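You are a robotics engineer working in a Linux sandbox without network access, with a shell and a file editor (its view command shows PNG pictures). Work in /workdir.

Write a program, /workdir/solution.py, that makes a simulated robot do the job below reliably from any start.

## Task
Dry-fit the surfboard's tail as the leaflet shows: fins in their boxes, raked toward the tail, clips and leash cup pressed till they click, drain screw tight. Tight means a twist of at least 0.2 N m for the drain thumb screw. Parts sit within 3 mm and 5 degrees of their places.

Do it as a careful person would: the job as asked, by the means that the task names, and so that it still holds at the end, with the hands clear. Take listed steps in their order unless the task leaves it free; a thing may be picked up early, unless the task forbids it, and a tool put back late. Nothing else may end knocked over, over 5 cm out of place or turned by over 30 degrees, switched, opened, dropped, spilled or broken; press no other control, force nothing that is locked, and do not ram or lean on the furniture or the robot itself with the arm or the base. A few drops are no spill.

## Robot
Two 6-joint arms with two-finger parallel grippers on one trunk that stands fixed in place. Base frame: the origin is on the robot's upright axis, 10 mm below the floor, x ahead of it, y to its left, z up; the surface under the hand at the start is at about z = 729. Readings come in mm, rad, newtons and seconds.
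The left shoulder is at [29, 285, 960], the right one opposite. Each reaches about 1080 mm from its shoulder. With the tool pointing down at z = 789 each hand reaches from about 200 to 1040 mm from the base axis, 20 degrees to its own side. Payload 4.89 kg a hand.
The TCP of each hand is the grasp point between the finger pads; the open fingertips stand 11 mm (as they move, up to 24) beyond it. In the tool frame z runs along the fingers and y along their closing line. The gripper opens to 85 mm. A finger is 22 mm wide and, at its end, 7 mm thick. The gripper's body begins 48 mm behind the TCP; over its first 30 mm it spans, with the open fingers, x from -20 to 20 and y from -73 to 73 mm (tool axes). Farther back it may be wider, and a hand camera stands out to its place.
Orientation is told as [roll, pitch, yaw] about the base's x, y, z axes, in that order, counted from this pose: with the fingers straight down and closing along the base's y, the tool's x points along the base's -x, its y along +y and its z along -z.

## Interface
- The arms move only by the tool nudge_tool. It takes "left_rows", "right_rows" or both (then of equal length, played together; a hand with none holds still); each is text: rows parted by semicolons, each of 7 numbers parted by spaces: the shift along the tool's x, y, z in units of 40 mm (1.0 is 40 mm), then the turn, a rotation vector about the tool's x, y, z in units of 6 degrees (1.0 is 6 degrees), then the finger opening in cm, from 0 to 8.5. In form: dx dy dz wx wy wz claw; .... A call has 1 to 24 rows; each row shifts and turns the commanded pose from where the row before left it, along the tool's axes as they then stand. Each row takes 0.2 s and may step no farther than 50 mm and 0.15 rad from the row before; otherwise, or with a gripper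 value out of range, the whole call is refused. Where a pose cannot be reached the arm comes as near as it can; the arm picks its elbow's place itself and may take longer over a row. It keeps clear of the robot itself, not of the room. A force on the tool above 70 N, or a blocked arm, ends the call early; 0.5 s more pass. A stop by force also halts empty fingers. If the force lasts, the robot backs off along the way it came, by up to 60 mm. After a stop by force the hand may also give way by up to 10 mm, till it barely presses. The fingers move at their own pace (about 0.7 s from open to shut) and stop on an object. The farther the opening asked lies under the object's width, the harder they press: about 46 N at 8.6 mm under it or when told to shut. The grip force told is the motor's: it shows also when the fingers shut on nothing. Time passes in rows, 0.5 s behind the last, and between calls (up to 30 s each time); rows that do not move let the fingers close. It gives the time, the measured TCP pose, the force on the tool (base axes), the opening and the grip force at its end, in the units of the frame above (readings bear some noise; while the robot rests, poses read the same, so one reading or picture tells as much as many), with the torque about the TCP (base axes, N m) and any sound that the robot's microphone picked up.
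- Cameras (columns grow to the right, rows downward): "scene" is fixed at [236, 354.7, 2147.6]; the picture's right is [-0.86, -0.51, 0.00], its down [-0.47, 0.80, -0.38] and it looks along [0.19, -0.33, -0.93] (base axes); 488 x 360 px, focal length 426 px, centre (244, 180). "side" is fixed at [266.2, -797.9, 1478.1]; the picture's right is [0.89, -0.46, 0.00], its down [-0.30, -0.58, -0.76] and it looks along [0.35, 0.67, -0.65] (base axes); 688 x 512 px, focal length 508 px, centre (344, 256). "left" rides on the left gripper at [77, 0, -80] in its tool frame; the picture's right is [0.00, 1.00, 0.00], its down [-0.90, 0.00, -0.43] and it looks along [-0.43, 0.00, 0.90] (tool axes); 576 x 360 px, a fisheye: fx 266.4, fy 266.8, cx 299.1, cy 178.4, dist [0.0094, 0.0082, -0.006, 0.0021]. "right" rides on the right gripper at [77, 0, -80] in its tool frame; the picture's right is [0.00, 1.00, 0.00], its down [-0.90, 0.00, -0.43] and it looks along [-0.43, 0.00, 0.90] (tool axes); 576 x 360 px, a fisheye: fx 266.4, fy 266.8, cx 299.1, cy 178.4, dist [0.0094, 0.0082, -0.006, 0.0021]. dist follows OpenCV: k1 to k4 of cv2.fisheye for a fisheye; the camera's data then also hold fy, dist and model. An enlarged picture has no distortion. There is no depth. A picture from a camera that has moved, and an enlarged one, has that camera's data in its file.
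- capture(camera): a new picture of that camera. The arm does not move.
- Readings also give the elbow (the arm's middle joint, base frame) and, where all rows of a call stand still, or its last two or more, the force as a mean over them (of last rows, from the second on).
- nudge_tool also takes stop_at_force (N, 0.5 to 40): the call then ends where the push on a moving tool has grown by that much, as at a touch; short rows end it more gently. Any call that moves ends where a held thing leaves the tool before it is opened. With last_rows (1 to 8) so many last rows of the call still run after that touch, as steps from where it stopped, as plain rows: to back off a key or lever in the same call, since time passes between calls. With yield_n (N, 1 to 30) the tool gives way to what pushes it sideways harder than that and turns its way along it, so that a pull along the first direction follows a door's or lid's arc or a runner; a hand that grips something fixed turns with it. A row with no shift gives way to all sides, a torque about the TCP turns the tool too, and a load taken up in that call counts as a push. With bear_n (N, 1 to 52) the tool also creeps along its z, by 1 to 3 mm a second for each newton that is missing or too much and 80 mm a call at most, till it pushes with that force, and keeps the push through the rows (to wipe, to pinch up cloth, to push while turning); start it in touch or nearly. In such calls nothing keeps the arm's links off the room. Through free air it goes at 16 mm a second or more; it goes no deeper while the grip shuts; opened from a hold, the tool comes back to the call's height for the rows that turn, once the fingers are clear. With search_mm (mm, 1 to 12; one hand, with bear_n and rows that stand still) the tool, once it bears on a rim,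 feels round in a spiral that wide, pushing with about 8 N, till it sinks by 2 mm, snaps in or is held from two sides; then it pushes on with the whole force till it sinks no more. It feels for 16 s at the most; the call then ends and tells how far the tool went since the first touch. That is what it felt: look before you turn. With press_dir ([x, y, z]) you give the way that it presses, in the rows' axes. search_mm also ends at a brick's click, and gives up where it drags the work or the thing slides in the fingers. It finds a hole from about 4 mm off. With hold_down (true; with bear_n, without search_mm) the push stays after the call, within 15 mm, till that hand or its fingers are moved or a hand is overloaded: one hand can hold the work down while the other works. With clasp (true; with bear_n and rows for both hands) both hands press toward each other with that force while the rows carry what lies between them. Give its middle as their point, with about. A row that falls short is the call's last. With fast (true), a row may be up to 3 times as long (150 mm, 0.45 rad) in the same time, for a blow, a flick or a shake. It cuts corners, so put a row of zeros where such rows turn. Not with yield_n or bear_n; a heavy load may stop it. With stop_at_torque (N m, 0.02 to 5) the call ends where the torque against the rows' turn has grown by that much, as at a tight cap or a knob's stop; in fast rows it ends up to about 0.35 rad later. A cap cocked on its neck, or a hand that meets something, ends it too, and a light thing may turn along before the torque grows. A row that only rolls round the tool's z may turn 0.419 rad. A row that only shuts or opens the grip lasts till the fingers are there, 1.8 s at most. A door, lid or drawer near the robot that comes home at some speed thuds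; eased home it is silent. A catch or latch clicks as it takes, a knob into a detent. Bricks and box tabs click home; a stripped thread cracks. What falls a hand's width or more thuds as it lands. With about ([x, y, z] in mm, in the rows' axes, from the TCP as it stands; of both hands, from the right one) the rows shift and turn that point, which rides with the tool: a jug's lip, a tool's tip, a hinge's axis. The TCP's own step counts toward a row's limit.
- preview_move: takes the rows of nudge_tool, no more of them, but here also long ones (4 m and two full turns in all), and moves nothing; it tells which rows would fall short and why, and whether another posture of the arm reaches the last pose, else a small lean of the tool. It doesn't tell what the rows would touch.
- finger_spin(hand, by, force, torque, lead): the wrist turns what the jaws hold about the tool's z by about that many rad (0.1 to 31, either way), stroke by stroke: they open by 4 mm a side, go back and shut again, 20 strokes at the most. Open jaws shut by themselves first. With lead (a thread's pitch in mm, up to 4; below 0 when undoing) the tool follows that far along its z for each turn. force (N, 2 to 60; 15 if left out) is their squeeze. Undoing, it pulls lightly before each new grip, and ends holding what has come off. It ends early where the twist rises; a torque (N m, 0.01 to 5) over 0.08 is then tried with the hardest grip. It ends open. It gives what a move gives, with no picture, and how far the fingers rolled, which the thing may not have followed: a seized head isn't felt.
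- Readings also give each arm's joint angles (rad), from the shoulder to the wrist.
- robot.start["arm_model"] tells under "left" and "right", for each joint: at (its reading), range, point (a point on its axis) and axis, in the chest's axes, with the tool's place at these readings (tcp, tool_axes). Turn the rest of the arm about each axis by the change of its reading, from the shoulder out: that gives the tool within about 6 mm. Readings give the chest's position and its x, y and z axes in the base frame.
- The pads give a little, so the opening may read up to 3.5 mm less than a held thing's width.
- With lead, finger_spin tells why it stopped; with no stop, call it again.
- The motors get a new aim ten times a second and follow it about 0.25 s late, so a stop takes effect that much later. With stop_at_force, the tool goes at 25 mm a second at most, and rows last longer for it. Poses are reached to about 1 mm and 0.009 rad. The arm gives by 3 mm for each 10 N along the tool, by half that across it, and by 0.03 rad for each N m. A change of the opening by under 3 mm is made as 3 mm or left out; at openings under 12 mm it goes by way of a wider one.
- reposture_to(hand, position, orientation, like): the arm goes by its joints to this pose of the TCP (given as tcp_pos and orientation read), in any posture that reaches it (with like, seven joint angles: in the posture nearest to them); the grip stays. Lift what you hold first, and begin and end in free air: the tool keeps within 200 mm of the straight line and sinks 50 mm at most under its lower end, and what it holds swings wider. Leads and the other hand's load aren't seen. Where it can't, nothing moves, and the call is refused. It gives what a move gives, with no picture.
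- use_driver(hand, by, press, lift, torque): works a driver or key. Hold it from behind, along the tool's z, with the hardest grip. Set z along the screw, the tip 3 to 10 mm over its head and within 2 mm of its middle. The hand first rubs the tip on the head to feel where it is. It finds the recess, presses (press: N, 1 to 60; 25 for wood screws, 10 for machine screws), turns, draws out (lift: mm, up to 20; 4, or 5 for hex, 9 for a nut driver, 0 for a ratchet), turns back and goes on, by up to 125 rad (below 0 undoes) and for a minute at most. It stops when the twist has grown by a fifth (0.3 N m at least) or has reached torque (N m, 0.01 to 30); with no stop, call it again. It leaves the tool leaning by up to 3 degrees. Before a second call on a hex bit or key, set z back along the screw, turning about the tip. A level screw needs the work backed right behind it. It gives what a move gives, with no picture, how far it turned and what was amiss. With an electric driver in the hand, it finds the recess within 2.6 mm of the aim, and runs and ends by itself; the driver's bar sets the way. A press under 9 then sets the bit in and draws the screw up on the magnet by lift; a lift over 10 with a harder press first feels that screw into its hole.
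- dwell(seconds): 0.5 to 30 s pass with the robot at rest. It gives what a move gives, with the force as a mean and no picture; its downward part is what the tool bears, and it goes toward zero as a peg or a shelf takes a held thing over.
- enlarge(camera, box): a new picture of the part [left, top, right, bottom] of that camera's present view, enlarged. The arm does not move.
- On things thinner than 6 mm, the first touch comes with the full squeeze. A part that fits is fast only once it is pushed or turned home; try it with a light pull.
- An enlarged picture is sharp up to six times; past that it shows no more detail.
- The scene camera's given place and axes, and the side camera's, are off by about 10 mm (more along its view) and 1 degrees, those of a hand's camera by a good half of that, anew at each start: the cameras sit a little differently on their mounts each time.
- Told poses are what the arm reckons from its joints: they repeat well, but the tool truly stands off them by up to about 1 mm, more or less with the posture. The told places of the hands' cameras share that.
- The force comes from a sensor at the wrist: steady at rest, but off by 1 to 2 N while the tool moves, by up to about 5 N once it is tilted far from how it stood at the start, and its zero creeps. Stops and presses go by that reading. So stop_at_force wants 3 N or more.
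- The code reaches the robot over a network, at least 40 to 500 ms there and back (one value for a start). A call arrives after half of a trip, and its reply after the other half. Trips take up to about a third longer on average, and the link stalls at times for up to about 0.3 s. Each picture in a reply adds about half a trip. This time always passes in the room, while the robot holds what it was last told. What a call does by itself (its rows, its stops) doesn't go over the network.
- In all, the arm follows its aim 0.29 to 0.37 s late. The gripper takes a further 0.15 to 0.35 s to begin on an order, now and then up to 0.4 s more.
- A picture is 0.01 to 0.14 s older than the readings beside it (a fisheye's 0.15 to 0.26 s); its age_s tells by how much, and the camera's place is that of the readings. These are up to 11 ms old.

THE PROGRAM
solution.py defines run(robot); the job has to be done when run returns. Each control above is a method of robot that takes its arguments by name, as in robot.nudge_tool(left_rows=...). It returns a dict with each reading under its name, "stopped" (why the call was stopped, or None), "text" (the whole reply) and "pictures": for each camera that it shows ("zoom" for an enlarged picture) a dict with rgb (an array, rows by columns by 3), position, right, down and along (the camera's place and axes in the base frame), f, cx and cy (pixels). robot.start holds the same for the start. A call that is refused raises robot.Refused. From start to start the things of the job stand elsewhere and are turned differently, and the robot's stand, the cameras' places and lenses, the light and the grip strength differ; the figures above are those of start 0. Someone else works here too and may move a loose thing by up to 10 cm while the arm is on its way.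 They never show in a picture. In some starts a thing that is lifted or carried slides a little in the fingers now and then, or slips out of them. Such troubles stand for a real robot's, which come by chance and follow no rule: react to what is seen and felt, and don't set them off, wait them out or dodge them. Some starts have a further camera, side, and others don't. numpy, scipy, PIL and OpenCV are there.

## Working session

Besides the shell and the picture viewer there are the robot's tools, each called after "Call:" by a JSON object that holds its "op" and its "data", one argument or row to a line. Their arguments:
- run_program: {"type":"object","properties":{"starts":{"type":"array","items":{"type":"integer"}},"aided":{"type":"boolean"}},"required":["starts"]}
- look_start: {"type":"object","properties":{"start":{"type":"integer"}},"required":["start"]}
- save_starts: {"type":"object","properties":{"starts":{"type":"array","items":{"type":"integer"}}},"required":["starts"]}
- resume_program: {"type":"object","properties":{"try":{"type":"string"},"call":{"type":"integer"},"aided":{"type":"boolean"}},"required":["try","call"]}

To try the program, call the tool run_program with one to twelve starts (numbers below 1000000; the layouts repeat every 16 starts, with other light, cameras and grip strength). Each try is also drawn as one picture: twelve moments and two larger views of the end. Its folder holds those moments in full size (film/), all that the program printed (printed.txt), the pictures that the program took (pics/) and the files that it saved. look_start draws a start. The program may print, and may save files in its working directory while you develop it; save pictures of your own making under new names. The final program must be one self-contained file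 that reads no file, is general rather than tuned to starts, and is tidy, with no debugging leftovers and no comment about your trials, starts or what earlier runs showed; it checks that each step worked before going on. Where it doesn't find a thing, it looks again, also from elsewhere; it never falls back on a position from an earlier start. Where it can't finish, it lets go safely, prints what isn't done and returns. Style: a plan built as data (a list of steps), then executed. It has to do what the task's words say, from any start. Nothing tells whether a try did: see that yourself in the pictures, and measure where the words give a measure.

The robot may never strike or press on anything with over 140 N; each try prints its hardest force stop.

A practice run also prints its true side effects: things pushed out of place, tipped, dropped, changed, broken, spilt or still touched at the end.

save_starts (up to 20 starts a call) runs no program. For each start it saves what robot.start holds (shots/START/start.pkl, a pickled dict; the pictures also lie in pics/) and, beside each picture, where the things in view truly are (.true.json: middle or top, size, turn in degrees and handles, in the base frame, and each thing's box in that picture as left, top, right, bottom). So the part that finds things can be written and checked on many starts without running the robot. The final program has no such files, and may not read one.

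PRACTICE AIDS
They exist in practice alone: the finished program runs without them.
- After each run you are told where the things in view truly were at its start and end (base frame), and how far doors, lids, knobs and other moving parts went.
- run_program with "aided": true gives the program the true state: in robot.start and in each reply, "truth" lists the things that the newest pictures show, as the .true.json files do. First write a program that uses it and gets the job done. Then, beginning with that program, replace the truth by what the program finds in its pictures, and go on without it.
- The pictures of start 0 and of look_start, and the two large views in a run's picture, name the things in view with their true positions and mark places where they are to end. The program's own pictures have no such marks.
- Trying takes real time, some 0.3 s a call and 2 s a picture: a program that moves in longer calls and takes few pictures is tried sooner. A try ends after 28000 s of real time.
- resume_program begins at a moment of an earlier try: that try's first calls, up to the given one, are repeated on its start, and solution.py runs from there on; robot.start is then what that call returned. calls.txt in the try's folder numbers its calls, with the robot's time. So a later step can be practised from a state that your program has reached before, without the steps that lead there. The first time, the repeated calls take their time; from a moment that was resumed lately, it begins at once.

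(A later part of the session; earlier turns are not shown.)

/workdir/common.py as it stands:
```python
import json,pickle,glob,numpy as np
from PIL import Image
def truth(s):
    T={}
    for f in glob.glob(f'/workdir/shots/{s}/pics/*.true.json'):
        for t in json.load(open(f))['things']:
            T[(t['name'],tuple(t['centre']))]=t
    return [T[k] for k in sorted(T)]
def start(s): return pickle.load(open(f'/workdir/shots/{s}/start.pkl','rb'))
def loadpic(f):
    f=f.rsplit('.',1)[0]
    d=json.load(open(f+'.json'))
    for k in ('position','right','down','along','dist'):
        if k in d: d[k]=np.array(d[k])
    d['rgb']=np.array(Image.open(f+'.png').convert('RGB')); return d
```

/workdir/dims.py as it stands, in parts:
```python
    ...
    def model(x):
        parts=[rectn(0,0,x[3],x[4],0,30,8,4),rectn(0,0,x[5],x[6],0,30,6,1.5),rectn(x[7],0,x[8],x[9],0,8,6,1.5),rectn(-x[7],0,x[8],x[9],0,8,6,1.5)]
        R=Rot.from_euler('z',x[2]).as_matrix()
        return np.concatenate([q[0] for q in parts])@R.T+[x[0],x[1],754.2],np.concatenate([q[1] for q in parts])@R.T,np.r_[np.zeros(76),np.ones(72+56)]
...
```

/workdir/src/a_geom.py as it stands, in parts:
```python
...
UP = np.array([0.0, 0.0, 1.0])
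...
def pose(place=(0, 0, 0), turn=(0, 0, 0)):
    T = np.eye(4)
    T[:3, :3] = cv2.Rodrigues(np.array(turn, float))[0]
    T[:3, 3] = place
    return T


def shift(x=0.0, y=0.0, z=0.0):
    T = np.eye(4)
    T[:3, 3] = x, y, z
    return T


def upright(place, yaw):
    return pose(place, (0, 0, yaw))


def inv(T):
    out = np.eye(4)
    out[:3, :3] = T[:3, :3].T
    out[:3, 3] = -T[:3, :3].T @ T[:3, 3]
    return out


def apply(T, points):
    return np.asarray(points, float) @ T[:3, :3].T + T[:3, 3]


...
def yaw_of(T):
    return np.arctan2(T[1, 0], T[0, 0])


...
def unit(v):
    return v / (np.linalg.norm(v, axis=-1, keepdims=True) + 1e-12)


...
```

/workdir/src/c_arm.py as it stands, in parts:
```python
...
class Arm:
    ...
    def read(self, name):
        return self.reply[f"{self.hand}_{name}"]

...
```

```bash
cd /workdir; cat > src/b_vision.py <<'EOF'

# ------------------------------------------------------------------ vision
# A set of edges is an array with one row per sample: point (3), tangent (3),
# outward direction (3) and sign (+1 brighter outward, -1 darker outward, 0 either).

def segment(a, b, outward, sign=0, count=None):
    a, b = np.array(a, float), np.array(b, float)
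    count = count or max(3, int(np.linalg.norm(b - a) / 4))
    points = a + (b - a) * ((np.arange(count) + 0.5) / count)[:, None]
    return np.c_[points, np.tile(np.r_[unit(b - a), outward, sign], (count, 1))]


def rectangle(length, width, sign=0, at=(0, 0, 0), corner=1.0, ends=8):
    x, y = length / 2, width / 2
    sides = [segment((corner - x, s * y, 0), (x - corner, s * y, 0), (0, s, 0), sign, max(6, int(length / 6)))
             for s in (1, -1)]
    sides += [segment((s * x, corner - y, 0), (s * x, y - corner, 0), (s, 0, 0), sign, ends) for s in (1, -1)]
    return moved(shift(*at), np.vstack(sides))


def circle(diameter, sign=0, at=(0, 0, 0), count=40):
    angle = (np.arange(count) + 0.5) * 2 * np.pi / count
    outward = np.c_[np.cos(angle), np.sin(angle), np.zeros(count)]
    return np.c_[outward * diameter / 2 + at, np.cross(UP, outward), outward, np.full(count, sign)]


def moved(T, edges):
    R = T[:3, :3].T
    return np.c_[apply(T, edges[:, :3]), edges[:, 3:6] @ R, edges[:, 6:9] @ R, edges[:, 9]]


def blocked(origin, points, blocks):
    """Which points are hidden from origin by one of the blocks (pose, low corner, high corner)."""
    hidden = np.zeros(len(points), bool)
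    for T, low, high in blocks:
        start = apply(inv(T), origin)
        way = apply(inv(T), points) - start + 1e-9
        a, b = (low - start) / way, (high - start) / way
        enter, leave = np.minimum(a, b).max(1), np.maximum(a, b).min(1)
        hidden |= (enter < leave) & (enter < 1) & (leave > 0)
    return hidden


class Shot:
    """A picture with its camera."""

    def __init__(self, picture, mount=np.eye(4), hand_pose=None, blocks=()):
        self.image = picture["rgb"].astype(np.float32)
        self.size = np.array(self.image.shape[1::-1])
        axes = Rotation.from_matrix(np.stack([picture[k] for k in ("right", "down", "along")], 1))
        self.told = pose(picture["position"], axes.as_rotvec())
        self.eye = self.told @ mount
        self.focal = np.array([picture["f"], picture.get("fy", picture["f"])])
        self.centre = np.array([picture["cx"], picture["cy"]]) - 0.5
        self.fisheye = picture["dist"] if picture.get("model") == "fisheye" else None
        self.hand_pose, self.blocks = hand_pose, list(blocks)

    def lens(self, points):
        """Pixels of points that are given in the camera's frame."""
        xy, z = points[..., :2], points[..., 2:]
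        if self.fisheye is None:
            return self.centre + self.focal * xy / np.maximum(z, 1e-3)
        radius = np.linalg.norm(xy, axis=-1, keepdims=True) + 1e-9
        angle = np.arctan2(radius, z)
        bent = angle * np.polyval(np.r_[self.fisheye[::-1], 1], angle ** 2)
        return self.centre + self.focal * xy * bent / radius

    def pixels(self, points):
        return self.lens(apply(inv(self.eye), points))

    def within(self, pixels, border=2):
        return np.all((pixels > border) & (pixels < self.size - 1 - border), -1)

    def shows(self, points, blocks=()):
        hidden = blocked(self.eye[:3, 3], points, self.blocks + list(blocks))
        return self.within(self.pixels(points), 5) & ~hidden

    def sample(self, pixels):
        return cv2.remap(self.image, pixels.astype(np.float32), None, cv2.INTER_LINEAR,
                         borderMode=cv2.BORDER_REPLICATE)

    def colours(self, points):
        return self.sample(self.pixels(points)[None])[0]

    def plan_view(self, centre, radius, step):
        """The level plane through centre as seen from above: picture, its points, and where it is valid."""
        line = np.arange(-radius, radius + step / 2, step)
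        x, y = np.meshgrid(line, line)
        points = np.stack([x, y, 0 * x], -1) + centre
        pixels = self.pixels(points)
        return self.sample(pixels), points, self.within(pixels)

    def trace(self, edges, reach):
        """Look across each edge (camera's frame) for the picture's own edge, up to reach mm away.

        Returns which were found, their pixels, their normals and the pixels per mm.
        """
        at = self.lens(edges[:, :3])
        along = unit(self.lens(edges[:, :3] + 0.3 * edges[:, 3:6]) - at)
        across = along[:, ::-1] * (1, -1)
        outward = self.lens(edges[:, :3] + 0.3 * edges[:, 6:9]) - at
        across *= np.where((across * outward).sum(1) < 0, -1, 1)[:, None]
        zoom = self.focal[0] / np.maximum(edges[:, 2], 1.0)
        typical = np.median(zoom)
        blur, span = max(0.8, 0.14 * typical), max(2.0, reach * typical)
        offsets = np.arange(-int(2 * span + 6 * blur), int(2 * span + 6 * blur) + 1) / 2
        line = at[:, None] + offsets[None, :, None] * across[:, None]
        strips = np.linspace(-1, 1, 5) * max(1.5, 0.6 * typical)
        profile = np.mean([self.sample(line + s * along[:, None]) for s in strips], 0)
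        slope = gaussian_filter1d(profile, 2 * blur, axis=1, order=1) * 5 * blur
        sign = edges[:, 9:]
        strength = np.where(sign == 0, np.sqrt((slope ** 2).mean(2)), sign * slope.mean(2))
        before, here, after = strength[:, :-2], strength[:, 1:-1], strength[:, 2:]
        peak = (here > before) & (here >= after) & (here > 4.0) & (abs(offsets[1:-1]) <= span)
        best = np.argmax(peak * here * np.exp(-(offsets[1:-1] / span) ** 2), 1)
        pick = np.arange(len(edges)), best
        curve = np.minimum(before[pick] - 2 * here[pick] + after[pick], -1e-6)
        found = peak[pick] & self.within(at)
        offset = np.where(found, offsets[best + 1] + 0.25 * (before[pick] - after[pick]) / curve, 0)
        return found, at + offset[:, None] * across, across, zoom


def fit(views, model, spread, reaches):
    """Find the parameters for which edges lie on those of the pictures.

    views holds (shot, edges) pairs, model(x) gives for each the transform from the edges' frame
    to the camera's, and spread tells how far from zero each parameter is expected to be.
    Returns the parameters and the share of the edges that agree with them.
    """
    spread = np.array(spread, float)
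    x, total = np.zeros(len(spread)), sum(len(edges) for _, edges in views)
    for reach in reaches:
        traces = [shot.trace(moved(T, edges), reach) for (shot, edges), T in zip(views, model(x))]
        pixel = np.concatenate([1 / zoom[found] for found, _, _, zoom in traces])

        def misses(values):
            return np.concatenate([
                (((shot.lens(apply(T, edges[:, :3])) - at) * across).sum(1) / zoom)[found]
                for (shot, edges), T, (found, at, across, zoom) in zip(views, model(values), traces)])

        slope = np.stack([misses(x + 1e-3 * d) - misses(x - 1e-3 * d) for d in np.diag(spread)], 1) / 2e-3
        for softness in (0.6, 0.4, 0.25, 0.2, 0.2):
            miss = misses(x)
            tolerance = np.maximum(softness * reach, 0.4 * pixel)
            weighted = slope.T * (800.0 * len(views) / total / (1 + (miss / tolerance) ** 2))
            x = x - spread * np.linalg.solve(weighted @ slope + np.eye(len(x)), weighted @ miss + x / spread)
    return x, np.sum(abs(misses(x)) < np.maximum(0.4, pixel)) / total


def refine(shot, edges, guess, spread, reaches=(3.0, 1.5, 0.8), blocks=()):
    """Improve a pose from one picture; spread is given along and about the pose's own axes."""
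    edges = edges[shot.shows(apply(guess, edges[:, :3]), blocks)]
    if len(edges) < 8:
        return guess, 0.0
    seen = inv(shot.eye) @ guess
    x, share = fit([(shot, edges)], lambda x: [seen @ pose(x[:3], x[3:])], spread, reaches)
    return guess @ pose(x[:3], x[3:]), share


def detect(shot, edges, centre, radius, yaws, count=1, step=1.25):
    """The likeliest upright poses, near centre and at its height, of a flat pattern of edges."""
    half = int(np.linalg.norm(edges[:, :2], axis=1).max() / step) + 2
    image, points, valid = shot.plan_view(centre, radius + half * step, step / 2)
    image, points, valid = cv2.GaussianBlur(image, (0, 0), 1.6)[::2, ::2], points[::2, ::2], valid[::2, ::2]
    gy, gx = (g * valid[..., None] for g in np.gradient(np.log(image + 20), axis=(0, 1)))
    power = (gx ** 2 + gy ** 2).mean(2) + 0.025 ** 2
    fields = np.dstack([gx.mean(2) / np.sqrt(power), gy.mean(2) / np.sqrt(power),
                        (gx ** 2 - gy ** 2).mean(2) / power, 2 * (gx * gy).mean(2) / power]).astype(np.float32)
    scores = []
    for yaw in yaws:
        turned = moved(upright((0, 0, 0), yaw), edges)
        column, row = np.round(turned[:, :2] / step).astype(int).T + half
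        nx, ny, sign = turned[:, 6], turned[:, 7], turned[:, 9]
        template = np.zeros((2 * half + 1, 2 * half + 1, 4), np.float32)
        np.add.at(template, (row, column),
                  np.c_[sign * nx, sign * ny, (sign == 0) * (nx ** 2 - ny ** 2), (sign == 0) * 2 * nx * ny])
        scores.append(cv2.matchTemplate(fields, template / len(edges), cv2.TM_CCORR))
    score, which = np.max(scores, 0), np.argmax(scores, 0)
    found = []
    for _ in range(count):
        row, column = np.unravel_index(score.argmax(), score.shape)
        if score[row, column] < 0.25:
            break
        found.append(upright(points[row + half, column + half], yaws[which[row, column]]))
        cv2.circle(score, (int(column), int(row)), int(14 / step), -1.0, -1)
    return found

EOF
cat > src/d_kit.py <<'EOF'

# ----------------------------------------------------------------- the kit
# Shapes at the kit's nominal size; its true scale is measured.  The board's frame lies
# in its top at the middle pocket, with x toward the nose.

POCKETS = {                     # name: x, y, length
    "front left": (140, 165, 136), "front right": (140, -165, 136),
    "rear left": (-15, 110, 116), "rear right": (-15, -110, 116),
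    "middle": (0, 0, 166),
}
HOLES = {"drain": (180, 0, 22), "leash": (-145, 0, 28)}     # name: x, y, diameter
BOARD_HEIGHT = 80.0


def board_edges(scale):
    edges = [rectangle(length * scale + 0.85, 30 * scale + 0.85, 1, (x * scale, y * scale, 0), 3.5)
             for x, y, length in POCKETS.values()]
    edges += [circle(diameter * scale + 0.55, 1, (x * scale, y * scale, 0)) for x, y, diameter in HOLES.values()]
    return np.vstack(edges)


def find_board(shot, centre):
    """The board's pose at nominal scale, from the pattern of its dark pockets; None if it is not seen."""
    step = 2.0
    image, points, valid = shot.plan_view(centre, 560, step)
    grey = cv2.GaussianBlur(image[..., 0], (0, 0), 0.8)
    around = cv2.morphologyEx(grey, cv2.MORPH_CLOSE, cv2.getStructuringElement(cv2.MORPH_ELLIPSE, (27, 27)))
    dark = cv2.morphologyEx(((grey < 0.72 * around) & valid).astype(np.uint8), cv2.MORPH_OPEN, np.ones((6, 6)))
    spots = []
    for contour in cv2.findContours(dark, cv2.RETR_LIST, cv2.CHAIN_APPROX_NONE)[0]:
        (column, row), sides, _ = cv2.minAreaRect(contour)
        if 12 < min(sides) * step < 45 and cv2.contourArea(contour) > 0.65 * np.prod(sides):
            spots.append((complex(*points[0, 0, :2]) + step * complex(column, row), max(sides) * step))
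    if len(spots) < 4:
        return None
    places, lengths = map(np.array, zip(*spots))
    marks = np.array([*POCKETS.values(), *HOLES.values()], float)
    pattern = marks[:, 0] + 1j * marks[:, 1]
    best, board = 3.0, None
    for (i, j), (a, b) in itertools.product(itertools.combinations(range(len(POCKETS)), 2),
                                            itertools.permutations(places[lengths > 70], 2)):
        factor = (a - b) / (pattern[i] - pattern[j])
        if not 0.7 < abs(factor) < 1.4:
            continue
        origin = a - factor * pattern[i]
        miss = abs((origin + factor * pattern)[:, None] - places) + abs(abs(factor) * marks[:, 2:] - lengths) / 2
        score = np.exp(-(miss.min(1) / 16) ** 2).sum()
        if score > best:
            eye = shot.eye[:3, 3]
            place = eye + ((origin.real, origin.imag, centre[2]) - eye) / abs(factor)
            best, board = score, upright(place, np.angle(factor))
    return board

EOF
cat > t_board.py <<'EOF'
exec(open('src/a_geom.py').read()+open('src/b_vision.py').read()+open('src/d_kit.py').read())
from common import *
np.set_printoptions(precision=2,suppress=True,linewidth=200)
for s in range(16):
    d=start(s); sh=Shot(d['pictures']['left'])
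    B=find_board(sh,np.array([700,250,800.]))
    if B is None: print(s,None); continue
    B2,q=refine(sh,board_edges(1),B,[10,10,10,.03,.03,.03],(8,4,2,1))
    sc=[t['size'][0] for t in truth(s) if t['name']=='long fin box'][0]/166
    p=sh.eye[:3,3]+(B2[:3,3]-sh.eye[:3,3])*sc
    B3=upright(p,yaw_of(B2)); P=apply(B3,[(x*sc,y*sc,0) for x,y,_ in [*POCKETS.values(),*HOLES.values()]])[:,:2]
    print(s,p.round(),round(np.degrees(yaw_of(B2))),'%.2f'%q,'L',np.linalg.norm(P-[60,420],axis=1).round(),'R',np.linalg.norm(P-[60,-420],axis=1).round())
EOF
time python3 t_board.py
```

```text
0 [725. 118. 811.] 79 0.97 L [539. 883. 624. 846. 731. 711. 780.] R [ 885. 1079.  774.  923.  856. 1006.  746.]
1 [693. 231. 789.] 90 0.91 L [475. 798. 563. 769. 661. 635. 714.] R [ 920. 1120.  826.  976.  908. 1043.  811.]
2 [788. 315. 799.] 94 0.96 L [560. 878. 637. 843. 736. 718. 778.] R [1024. 1243.  947. 1108. 1035. 1156.  949.]
3 [641. 350. 792.] 97 0.96 L [396. 738. 480. 699. 585. 569. 639.] R [ 975. 1188.  876. 1037.  964. 1105.  864.]
4 [655. 370. 796.] 98 1.00 L [427. 739. 500. 702. 597. 584. 641.] R [ 994. 1192.  908. 1055.  988. 1116.  896.]
5 [682. 264. 805.] 89 0.91 L [469. 781. 545. 746. 642. 626. 686.] R [ 944. 1128.  848.  987.  925. 1059.  827.]
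6 [747. 126. 789.] 79 0.89 L [568. 894. 645. 857. 747. 731. 790.] R [ 903. 1089.  800.  942.  878. 1020.  774.]
7 [721. 165. 805.] 82 0.93 L [514. 866. 599. 826. 708. 691. 758.] R [ 912. 1111.  798.  952.  883. 1036.  772.]
8 [690. 231. 771.] 88 0.97 L [477. 797. 560. 765. 658. 637. 707.] R [ 924. 1114.  826.  971.  906. 1042.  807.]
9 [695. 218. 789.] 87 1.00 L [473. 815. 562. 780. 666. 643. 720.] R [ 920. 1122.  815.  969.  900. 1045.  795.]
10 [717. 165. 791.] 82 0.94 L [515. 859. 597. 820. 704. 688. 752.] R [ 910. 1102.  798.  946.  879. 1031.  770.]
11 [601. 410. 807.] 104 1.00 L [363. 683. 444. 648. 541. 524. 594.] R [ 989. 1200.  905. 1062.  991. 1117.  901.]
12 [629. 425. 796.] 103 1.00 L [392. 720. 467. 679. 569. 558. 617.] R [1016. 1233.  931. 1092. 1018. 1148.  926.]
13 [737.  96. 809.] 79 0.95 L [564. 894. 649. 861. 750. 727. 798.] R [ 875. 1066.  771.  917.  851.  993.  748.]
14 [606. 422. 783.] 102 1.00 L [371. 697. 445. 655. 546. 537. 593.] R [1007. 1217.  918. 1074. 1003. 1135.  908.]
15 [815. 268. 799.] 83 0.96 L [619. 927. 669. 875. 770. 777. 791.] R [1042. 1223.  947. 1082. 1022. 1156.  922.]
real	0m1.668s
user	0m1.592s
sys	0m0.194s
```

```bash
cd /workdir && ls && ls src runs && cat src/a_geom.py src/c_arm.py
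```

```text
an1.py
ba0.py
ba1.py
base0.py
base1.py
common.py
dims.py
exp.py
mont.py
pics
runs
shots
solution.py
src
start0
t_board.py
v
vis0.py
runs:
002_start0
003_start0
005_start0
006_start0
007_start0
008_start0
009_start0

src:
a_geom.py
b_vision.py
c_arm.py
d_kit.py
"""Dry-fit a five-fin surfboard tail with a two-armed robot.

Lengths are in mm, angles in rad, forces in N.  A pose is a 4 x 4 matrix.
"""
import itertools
from dataclasses import dataclass, field

import cv2
import numpy as np
from scipy.ndimage import gaussian_filter1d
from scipy.optimize import least_squares
from scipy.spatial.transform import Rotation

HANDS = ("left", "right")
OTHER = {"left": "right", "right": "left"}
SIDE = {"left": 1.0, "right": -1.0}
UP = np.array([0.0, 0.0, 1.0])


class Setback(Exception):
    """An action did not have the effect that was expected of it."""


# ---------------------------------------------------------------- geometry

def pose(place=(0, 0, 0), turn=(0, 0, 0)):
    T = np.eye(4)
    T[:3, :3] = cv2.Rodrigues(np.array(turn, float))[0]
    T[:3, 3] = place
    return T


def shift(x=0.0, y=0.0, z=0.0):
    T = np.eye(4)
    T[:3, 3] = x, y, z
    return T


def upright(place, yaw):
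    return pose(place, (0, 0, yaw))


def inv(T):
    out = np.eye(4)
    out[:3, :3] = T[:3, :3].T
    out[:3, 3] = -T[:3, :3].T @ T[:3, 3]
    return out


def apply(T, points):
    return np.asarray(points, float) @ T[:3, :3].T + T[:3, 3]


def turn_of(T):
    return Rotation.from_matrix(T[:3, :3]).as_rotvec()


def yaw_of(T):
    return np.arctan2(T[1, 0], T[0, 0])


def tilt_of(T):
    return np.arccos(np.clip(T[2, 2], -1, 1))


def wrap(angle, period=2 * np.pi):
    return (angle + period / 2) % period - period / 2


def unit(v):
    return v / (np.linalg.norm(v, axis=-1, keepdims=True) + 1e-12)


def gap(A, B):
    """Distance and angle between two poses."""
    return np.linalg.norm(A[:3, 3] - B[:3, 3]), np.linalg.norm(turn_of(inv(A) @ B))


def swing(a, b):
    """Rotation vector of the shortest turn that takes direction a to direction b."""
    axis = np.cross(a, b)
    return unit(axis) * np.arctan2(np.linalg.norm(axis), np.dot(a, b))


DOWN = np.diag([-1.0, 1.0, -1.0, 1.0])


def tool(place, yaw=0.0, pitch=0.0, roll=0.0):
    """Tool pose: fingers down, pitched about the closing line, rolled, and turned by yaw."""
    return upright(place, yaw) @ pose(turn=(roll, 0, 0)) @ pose(turn=(0, pitch, 0)) @ DOWN


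def split(T):
    """A tool pose as six numbers (place, lean, yaw) that can be blended without winding up the wrist."""
    lean = swing(-UP, T[:3, 2])
    return np.r_[T[:3, 3], lean[:2], yaw_of(pose(turn=-lean) @ T @ DOWN)]


def join(v):
    return pose(v[:3], (v[3], v[4], 0)) @ upright((0, 0, 0), v[5]) @ DOWN


def between(A, B, step, turn=0.13):
    """Tool poses from A (left out) to B, at most step and turn apart."""
    a, b = split(A), split(B)
    d = b - a
    n = int(max(1, np.ceil(np.linalg.norm(d[:3]) / step),
                np.ceil((np.linalg.norm(d[3:5]) + abs(d[5])) / turn)))
    return [join(a + d * k / n) for k in range(1, n + 1)]


# -------------------------------------------------------------------- arms

TIP = 24.0                      # how far the nearly shut fingertips stand beyond the TCP
EYE = np.array([77.0, 0.0, -80.0])


class Arm:
    """One arm: its reach, its readings and its moves."""

    def __init__(self, robot, hand):
        self.robot, self.hand = robot, hand
        self.reply = robot.start
        self.aim = self.pose
        self.opening = min(self.width, 85.0)
        model = robot.start["arm_model"][hand]
        point, axis = np.array(model["point"]), np.array(model["axis"])
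        self.base = point[0] + robot.start["chest position"]
        self.span = sum(np.linalg.norm(np.cross(point[j] - point[i], axis[1])) for i, j in ((1, 3), (3, 4)))
        self.offset = (point[5] - point[0]) @ axis[1]
        self.wrist = abs((point[6] - point[5]) @ axis[5])
        self.length = abs((model["tcp"] - point[5]) @ axis[6])

    def read(self, name):
        return self.reply[f"{self.hand}_{name}"]

    @property
    def pose(self):
        turn = Rotation.from_euler("xyz", self.read("orientation")).as_rotvec()
        return pose(self.read("tcp_pos"), turn) @ DOWN

    @property
    def width(self):
        return self.read("width")

    @property
    def force(self):
        return np.array(self.read("contact_force"))

    def wrist_points(self, T):
        """The three wrist joints' places with the tool at T, from the hand inward."""
        outer = T[:3, 3] - self.length * T[:3, 2]
        x, y, _ = outer - self.base
        bearing = np.arctan2(y, x) - np.arcsin(np.clip(self.offset / np.hypot(x, y), -1, 1))
        across = np.array([-np.sin(bearing), np.cos(bearing), 0.0])
        middle = outer - self.wrist * unit(np.cross(T[:3, 2], across))
        return np.array([outer, middle, middle - self.offset * across])

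    def slack(self, T):
        """How far the arm is from being fully stretched or too tightly folded with the tool at T."""
        stretch = np.linalg.norm(self.wrist_points(T)[2] - self.base)
        return min(self.span - stretch, stretch - 230.0)

    def call(self, control, **arguments):
        self.reply = getattr(self.robot, control)(**arguments)
        return self.reply

    def play(self, poses, **options):
        """Run the tool through the poses.  Returns why it stopped early, or None."""
        for first in range(0, len(poses), 24):
            rows, aim = [], self.aim
            for T in poses[first:first + 24]:
                step, aim = inv(aim) @ T, T
                numbers = np.r_[step[:3, 3] / 40, np.degrees(turn_of(step)) / 6, self.opening / 10]
                rows.append(" ".join(f"{v:.6f}" for v in numbers))
            reply = self.call("nudge_tool", **{f"{self.hand}_rows": "; ".join(rows)}, **options)
            trouble = reply["stopped"] or next((key for key in reply if "out of reach" in key), None)
            self.aim = aim
            distance, angle = gap(self.pose, aim)
            if trouble or distance > 15 or angle > 0.1:
                self.aim = self.pose
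                return trouble or "the tool is off its course"
        return None

    def move(self, *targets, step=40.0, rest=0, **options):
        """Move through free air; anything that stops the arm is a setback."""
        poses = []
        for A, B in zip((self.aim,) + targets, targets):
            poses += between(A, B, step)
        if min(map(self.slack, poses)) < 0:
            raise Setback(f"the {self.hand} arm cannot reach that far")
        trouble = self.play(poses + poses[-1:] * rest, **options)
        if trouble:
            raise Setback(f"the {self.hand} arm was held up: {trouble}")

    def grip(self, opening):
        self.opening = float(np.clip(opening, 0, 85))
        self.play([self.aim] * 2)
```

```bash
cd /workdir && cat src/b_vision.py src/d_kit.py && cat common.py mont.py t_board.py && cat exp.py
```

```text
# ------------------------------------------------------------------ vision
# A set of edges is an array with one row per sample: point (3), tangent (3),
# outward direction (3) and sign (+1 brighter outward, -1 darker outward, 0 either).

def segment(a, b, outward, sign=0, count=None):
    a, b = np.array(a, float), np.array(b, float)
    count = count or max(3, int(np.linalg.norm(b - a) / 4))
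    points = a + (b - a) * ((np.arange(count) + 0.5) / count)[:, None]
    return np.c_[points, np.tile(np.r_[unit(b - a), outward, sign], (count, 1))]


def rectangle(length, width, sign=0, at=(0, 0, 0), corner=1.0, ends=8):
    x, y = length / 2, width / 2
    sides = [segment((corner - x, s * y, 0), (x - corner, s * y, 0), (0, s, 0), sign, max(6, int(length / 6)))
             for s in (1, -1)]
    sides += [segment((s * x, corner - y, 0), (s * x, y - corner, 0), (s, 0, 0), sign, ends) for s in (1, -1)]
    return moved(shift(*at), np.vstack(sides))


def circle(diameter, sign=0, at=(0, 0, 0), count=40):
    angle = (np.arange(count) + 0.5) * 2 * np.pi / count
    outward = np.c_[np.cos(angle), np.sin(angle), np.zeros(count)]
    return np.c_[outward * diameter / 2 + at, np.cross(UP, outward), outward, np.full(count, sign)]


def moved(T, edges):
    R = T[:3, :3].T
    return np.c_[apply(T, edges[:, :3]), edges[:, 3:6] @ R, edges[:, 6:9] @ R, edges[:, 9]]


def blocked(origin, points, blocks):
    """Which points are hidden from origin by one of the blocks (pose, low corner, high corner)."""
    hidden = np.zeros(len(points), bool)
    for T, low, high in blocks:
        start = apply(inv(T), origin)
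        way = apply(inv(T), points) - start + 1e-9
        a, b = (low - start) / way, (high - start) / way
        enter, leave = np.minimum(a, b).max(1), np.maximum(a, b).min(1)
        hidden |= (enter < leave) & (enter < 1) & (leave > 0)
    return hidden


class Shot:
    """A picture with its camera."""

    def __init__(self, picture, mount=np.eye(4), hand_pose=None, blocks=()):
        self.image = picture["rgb"].astype(np.float32)
        self.size = np.array(self.image.shape[1::-1])
        axes = Rotation.from_matrix(np.stack([picture[k] for k in ("right", "down", "along")], 1))
        self.told = pose(picture["position"], axes.as_rotvec())
        self.eye = self.told @ mount
        self.focal = np.array([picture["f"], picture.get("fy", picture["f"])])
        self.centre = np.array([picture["cx"], picture["cy"]]) - 0.5
        self.fisheye = picture["dist"] if picture.get("model") == "fisheye" else None
        self.hand_pose, self.blocks = hand_pose, list(blocks)

    def lens(self, points):
        """Pixels of points that are given in the camera's frame."""
        xy, z = points[..., :2], points[..., 2:]
        if self.fisheye is None:
            return self.centre + self.focal * xy / np.maximum(z, 1e-3)
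        radius = np.linalg.norm(xy, axis=-1, keepdims=True) + 1e-9
        angle = np.arctan2(radius, z)
        bent = angle * np.polyval(np.r_[self.fisheye[::-1], 1], angle ** 2)
        return self.centre + self.focal * xy * bent / radius

    def pixels(self, points):
        return self.lens(apply(inv(self.eye), points))

    def within(self, pixels, border=2):
        return np.all((pixels > border) & (pixels < self.size - 1 - border), -1)

    def shows(self, points, blocks=()):
        hidden = blocked(self.eye[:3, 3], points, self.blocks + list(blocks))
        return self.within(self.pixels(points), 5) & ~hidden

    def sample(self, pixels):
        return cv2.remap(self.image, pixels.astype(np.float32), None, cv2.INTER_LINEAR,
                         borderMode=cv2.BORDER_REPLICATE)

    def colours(self, points):
        return self.sample(self.pixels(points)[None])[0]

    def plan_view(self, centre, radius, step):
        """The level plane through centre as seen from above: picture, its points, and where it is valid."""
        line = np.arange(-radius, radius + step / 2, step)
        x, y = np.meshgrid(line, line)
        points = np.stack([x, y, 0 * x], -1) + centre
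        pixels = self.pixels(points)
        return self.sample(pixels), points, self.within(pixels)

    def trace(self, edges, reach):
        """Look across each edge (camera's frame) for the picture's own edge, up to reach mm away.

        Returns which were found, their pixels, their normals and the pixels per mm.
        """
        at = self.lens(edges[:, :3])
        along = unit(self.lens(edges[:, :3] + 0.3 * edges[:, 3:6]) - at)
        across = along[:, ::-1] * (1, -1)
        outward = self.lens(edges[:, :3] + 0.3 * edges[:, 6:9]) - at
        across *= np.where((across * outward).sum(1) < 0, -1, 1)[:, None]
        zoom = self.focal[0] / np.maximum(edges[:, 2], 1.0)
        typical = np.median(zoom)
        blur, span = max(0.8, 0.14 * typical), max(2.0, reach * typical)
        offsets = np.arange(-int(2 * span + 6 * blur), int(2 * span + 6 * blur) + 1) / 2
        line = at[:, None] + offsets[None, :, None] * across[:, None]
        strips = np.linspace(-1, 1, 5) * max(1.5, 0.6 * typical)
        profile = np.mean([self.sample(line + s * along[:, None]) for s in strips], 0)
        slope = gaussian_filter1d(profile, 2 * blur, axis=1, order=1) * 5 * blur
        sign = edges[:, 9:]
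        strength = np.where(sign == 0, np.sqrt((slope ** 2).mean(2)), sign * slope.mean(2))
        before, here, after = strength[:, :-2], strength[:, 1:-1], strength[:, 2:]
        peak = (here > before) & (here >= after) & (here > 4.0) & (abs(offsets[1:-1]) <= span)
        best = np.argmax(peak * here * np.exp(-(offsets[1:-1] / span) ** 2), 1)
        pick = np.arange(len(edges)), best
        curve = np.minimum(before[pick] - 2 * here[pick] + after[pick], -1e-6)
        found = peak[pick] & self.within(at)
        offset = np.where(found, offsets[best + 1] + 0.25 * (before[pick] - after[pick]) / curve, 0)
        return found, at + offset[:, None] * across, across, zoom


def fit(views, model, spread, reaches):
    """Find the parameters for which edges lie on those of the pictures.

    views holds (shot, edges) pairs, model(x) gives for each the transform from the edges' frame
    to the camera's, and spread tells how far from zero each parameter is expected to be.
    Returns the parameters and the share of the edges that agree with them.
    """
    spread = np.array(spread, float)
    x, total = np.zeros(len(spread)), sum(len(edges) for _, edges in views)
    for reach in reaches:
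        traces = [shot.trace(moved(T, edges), reach) for (shot, edges), T in zip(views, model(x))]
        pixel = np.concatenate([1 / zoom[found] for found, _, _, zoom in traces])

        def misses(values):
            return np.concatenate([
                (((shot.lens(apply(T, edges[:, :3])) - at) * across).sum(1) / zoom)[found]
                for (shot, edges), T, (found, at, across, zoom) in zip(views, model(values), traces)])

        slope = np.stack([misses(x + 1e-3 * d) - misses(x - 1e-3 * d) for d in np.diag(spread)], 1) / 2e-3
        for softness in (0.6, 0.4, 0.25, 0.2, 0.2):
            miss = misses(x)
            tolerance = np.maximum(softness * reach, 0.4 * pixel)
            weighted = slope.T * (800.0 * len(views) / total / (1 + (miss / tolerance) ** 2))
            x = x - spread * np.linalg.solve(weighted @ slope + np.eye(len(x)), weighted @ miss + x / spread)
    return x, np.sum(abs(misses(x)) < np.maximum(0.4, pixel)) / total


def refine(shot, edges, guess, spread, reaches=(3.0, 1.5, 0.8), blocks=()):
    """Improve a pose from one picture; spread is given along and about the pose's own axes."""
    edges = edges[shot.shows(apply(guess, edges[:, :3]), blocks)]
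    if len(edges) < 8:
        return guess, 0.0
    seen = inv(shot.eye) @ guess
    x, share = fit([(shot, edges)], lambda x: [seen @ pose(x[:3], x[3:])], spread, reaches)
    return guess @ pose(x[:3], x[3:]), share


def detect(shot, edges, centre, radius, yaws, count=1, step=1.25):
    """The likeliest upright poses, near centre and at its height, of a flat pattern of edges."""
    half = int(np.linalg.norm(edges[:, :2], axis=1).max() / step) + 2
    image, points, valid = shot.plan_view(centre, radius + half * step, step / 2)
    image, points, valid = cv2.GaussianBlur(image, (0, 0), 1.6)[::2, ::2], points[::2, ::2], valid[::2, ::2]
    gy, gx = (g * valid[..., None] for g in np.gradient(np.log(image + 20), axis=(0, 1)))
    power = (gx ** 2 + gy ** 2).mean(2) + 0.025 ** 2
    fields = np.dstack([gx.mean(2) / np.sqrt(power), gy.mean(2) / np.sqrt(power),
                        (gx ** 2 - gy ** 2).mean(2) / power, 2 * (gx * gy).mean(2) / power]).astype(np.float32)
    scores = []
    for yaw in yaws:
        turned = moved(upright((0, 0, 0), yaw), edges)
        column, row = np.round(turned[:, :2] / step).astype(int).T + half
        nx, ny, sign = turned[:, 6], turned[:, 7], turned[:, 9]
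        template = np.zeros((2 * half + 1, 2 * half + 1, 4), np.float32)
        np.add.at(template, (row, column),
                  np.c_[sign * nx, sign * ny, (sign == 0) * (nx ** 2 - ny ** 2), (sign == 0) * 2 * nx * ny])
        scores.append(cv2.matchTemplate(fields, template / len(edges), cv2.TM_CCORR))
    score, which = np.max(scores, 0), np.argmax(scores, 0)
    found = []
    for _ in range(count):
        row, column = np.unravel_index(score.argmax(), score.shape)
        if score[row, column] < 0.25:
            break
        found.append(upright(points[row + half, column + half], yaws[which[row, column]]))
        cv2.circle(score, (int(column), int(row)), int(14 / step), -1.0, -1)
    return found


# ----------------------------------------------------------------- the kit
# Shapes at the kit's nominal size; its true scale is measured.  The board's frame lies
# in its top at the middle pocket, with x toward the nose.

POCKETS = {                     # name: x, y, length
    "front left": (140, 165, 136), "front right": (140, -165, 136),
    "rear left": (-15, 110, 116), "rear right": (-15, -110, 116),
    "middle": (0, 0, 166),
}
HOLES = {"drain": (180, 0, 22), "leash": (-145, 0, 28)}     # name: x, y, diameter
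BOARD_HEIGHT = 80.0


def board_edges(scale):
    edges = [rectangle(length * scale + 0.85, 30 * scale + 0.85, 1, (x * scale, y * scale, 0), 3.5)
             for x, y, length in POCKETS.values()]
    edges += [circle(diameter * scale + 0.55, 1, (x * scale, y * scale, 0)) for x, y, diameter in HOLES.values()]
    return np.vstack(edges)


def find_board(shot, centre):
    """The board's pose at nominal scale, from the pattern of its dark pockets; None if it is not seen."""
    step = 2.0
    image, points, valid = shot.plan_view(centre, 560, step)
    grey = cv2.GaussianBlur(image[..., 0], (0, 0), 0.8)
    around = cv2.morphologyEx(grey, cv2.MORPH_CLOSE, cv2.getStructuringElement(cv2.MORPH_ELLIPSE, (27, 27)))
    dark = cv2.morphologyEx(((grey < 0.72 * around) & valid).astype(np.uint8), cv2.MORPH_OPEN, np.ones((6, 6)))
    spots = []
    for contour in cv2.findContours(dark, cv2.RETR_LIST, cv2.CHAIN_APPROX_NONE)[0]:
        (column, row), sides, _ = cv2.minAreaRect(contour)
        if 12 < min(sides) * step < 45 and cv2.contourArea(contour) > 0.65 * np.prod(sides):
            spots.append((complex(*points[0, 0, :2]) + step * complex(column, row), max(sides) * step))
    if len(spots) < 4:
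        return None
    places, lengths = map(np.array, zip(*spots))
    marks = np.array([*POCKETS.values(), *HOLES.values()], float)
    pattern = marks[:, 0] + 1j * marks[:, 1]
    best, board = 3.0, None
    for (i, j), (a, b) in itertools.product(itertools.combinations(range(len(POCKETS)), 2),
                                            itertools.permutations(places[lengths > 70], 2)):
        factor = (a - b) / (pattern[i] - pattern[j])
        if not 0.7 < abs(factor) < 1.4:
            continue
        origin = a - factor * pattern[i]
        miss = abs((origin + factor * pattern)[:, None] - places) + abs(abs(factor) * marks[:, 2:] - lengths) / 2
        score = np.exp(-(miss.min(1) / 16) ** 2).sum()
        if score > best:
            eye = shot.eye[:3, 3]
            place = eye + ((origin.real, origin.imag, centre[2]) - eye) / abs(factor)
            best, board = score, upright(place, np.angle(factor))
    return board

import json,pickle,glob,numpy as np
from PIL import Image
def truth(s):
    T={}
    for f in glob.glob(f'/workdir/shots/{s}/pics/*.true.json'):
        for t in json.load(open(f))['things']:
            T[(t['name'],tuple(t['centre']))]=t
    return [T[k] for k in sorted(T)]
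def start(s): return pickle.load(open(f'/workdir/shots/{s}/start.pkl','rb'))
def loadpic(f):
    f=f.rsplit('.',1)[0]
    d=json.load(open(f+'.json'))
    for k in ('position','right','down','along','dist'):
        if k in d: d[k]=np.array(d[k])
    d['rgb']=np.array(Image.open(f+'.png').convert('RGB')); return d
import sys
from PIL import Image, ImageDraw
def mont(files,out,cols=3,rot=0,scale=1.0):
    ims=[Image.open(f).convert('RGB') for f in files]
    if rot: ims=[i.rotate(rot,expand=True) for i in ims]
    if scale!=1: ims=[i.resize((int(i.width*scale),int(i.height*scale)),Image.LANCZOS) for i in ims]
    w=max(i.width for i in ims);h=max(i.height for i in ims)
    cols=min(cols,len(ims))
    M=Image.new('RGB',(w*cols,h*((len(ims)+cols-1)//cols)))
    for k,(i,f) in enumerate(zip(ims,files)):
        ImageDraw.Draw(i).text((3,3),'/'.join(f.split('/')[-3::2]),fill=(255,0,255))
        M.paste(i,((k%cols)*w,(k//cols)*h))
    M.save(out)
if __name__=='__main__':
    mont(sys.argv[5:],sys.argv[1],int(sys.argv[2]),int(sys.argv[3]),float(sys.argv[4]))
exec(open('src/a_geom.py').read()+open('src/b_vision.py').read()+open('src/d_kit.py').read())
from common import *
np.set_printoptions(precision=2,suppress=True,linewidth=200)
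for s in range(16):
    d=start(s); sh=Shot(d['pictures']['left'])
    B=find_board(sh,np.array([700,250,800.]))
    if B is None: print(s,None); continue
    B2,q=refine(sh,board_edges(1),B,[10,10,10,.03,.03,.03],(8,4,2,1))
    sc=[t['size'][0] for t in truth(s) if t['name']=='long fin box'][0]/166
    p=sh.eye[:3,3]+(B2[:3,3]-sh.eye[:3,3])*sc
    B3=upright(p,yaw_of(B2)); P=apply(B3,[(x*sc,y*sc,0) for x,y,_ in [*POCKETS.values(),*HOLES.values()]])[:,:2]
    print(s,p.round(),round(np.degrees(yaw_of(B2))),'%.2f'%q,'L',np.linalg.norm(P-[60,420],axis=1).round(),'R',np.linalg.norm(P-[60,-420],axis=1).round())
import pickle
np.set_printoptions(precision=2,suppress=True,linewidth=160)
def run(robot):
    L=Arm(robot,'left'); log=[]
    A=tool([611,124,880],-1.76); L.move(A,rest=2)
    rng=np.random.default_rng(0)
    D=[(0,0,0)]*3+[(0,.3*k,0) for k in (1,2,3,4,5,4,3,2,1,0)]+[(.3*k,0,0) for k in (1,2,3,4,5,4,3,2,1,0)]+[(0,0,-3*k) for k in (1,2,3,4,2,0)]
    for d in D:
        L.move(shift(*d)@A)
        p=robot.enlarge(camera='left',box=[200,40,400,240])['pictures']['zoom']
        log.append((d,L.pose,p))
    for k in (1,2,3,4,5,6,4,2,0):
        L.move(A@upright((0,0,0),-0.002*k))
        p=robot.enlarge(camera='left',box=[200,40,400,240])['pictures']['zoom']
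        log.append(((0,0,0,2*k),L.pose,p))
    pickle.dump(log,open('log.pkl','wb'))
```

View /workdir/start0/pics/000_side.png

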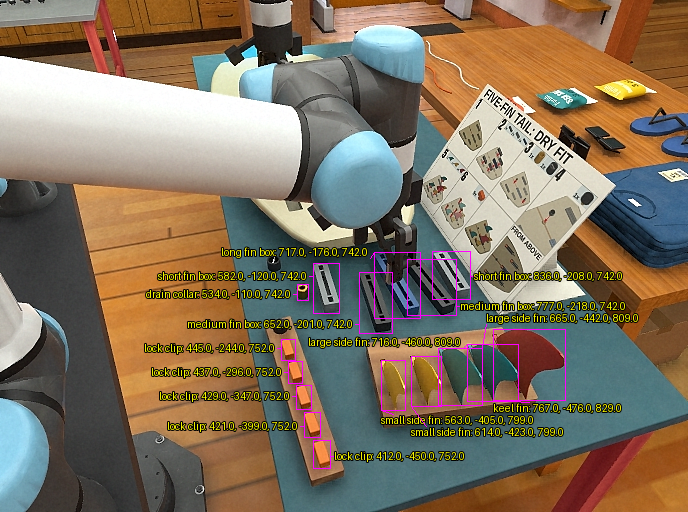

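```bash
cd /workdir && python3 mont.py v/m.png 4 0 1.0 $(for s in 0 1 2 3 4 5 6 7 8 9 10 11 12 13 14 15; do echo shots/$s/pics/000_scene.png; done) && python3 mont.py v/m2.png 4 0 0.85 $(for s in 0 1 2 3 6 13 14 15; do echo shots/$s/pics/000_left.png shots/$s/pics/000_right.png; done); ls shots/0/pics; ls runs/007_start0/pics | head -80 | tr '\n' ' '
```

```text
000_left.json
000_left.png
000_left.true.json
000_right.json
000_right.png
000_right.true.json
000_scene.json
000_scene.png
000_scene.true.json
000_side.json
000_side.png
000_side.true.json
000_left.json 000_left.png 000_right.json 000_right.png 000_scene.json 000_scene.png 000_side.json 000_side.png 005_zoom.json 005_zoom.png 008_zoom.json 008_zoom.png 010_zoom.json 010_zoom.png 013_zoom.json 013_zoom.png 015_zoom.json 015_zoom.png 018_zoom.json 018_zoom.png 020_zoom.json 020_zoom.png 023_zoom.json 023_zoom.png 025_zoom.json 025_zoom.png 028_zoom.json 028_zoom.png 030_zoom.json 030_zoom.png 033_zoom.json 033_zoom.png 035_zoom.json 035_zoom.png 038_zoom.json 038_zoom.png 041_zoom.json 041_zoom.png 044_zoom.json 044_zoom.png 046_zoom.json 046_zoom.png 060_left.json 060_left.png 061_zoom.json 061_zoom.png 063_left.json 063_left.png 064_zoom.json 064_zoom.png 065_right.json 065_right.png 066_zoom.json 066_zoom.png 085_left.json 085_left.png 086_zoom.json 086_zoom.png 088_left.json 088_left.png 089_zoom.json 089_zoom.png 090_right.json 090_right.png 091_zoom.json 091_zoom.png 109_left.json 109_left.png 110_zoom.json 110_zoom.png 112_left.json 112_left.png 113_zoom.json 113_zoom.png 114_right.json 114_right.png 115_zoom.json 115_zoom.png 132_left.json 132_left.png 
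```

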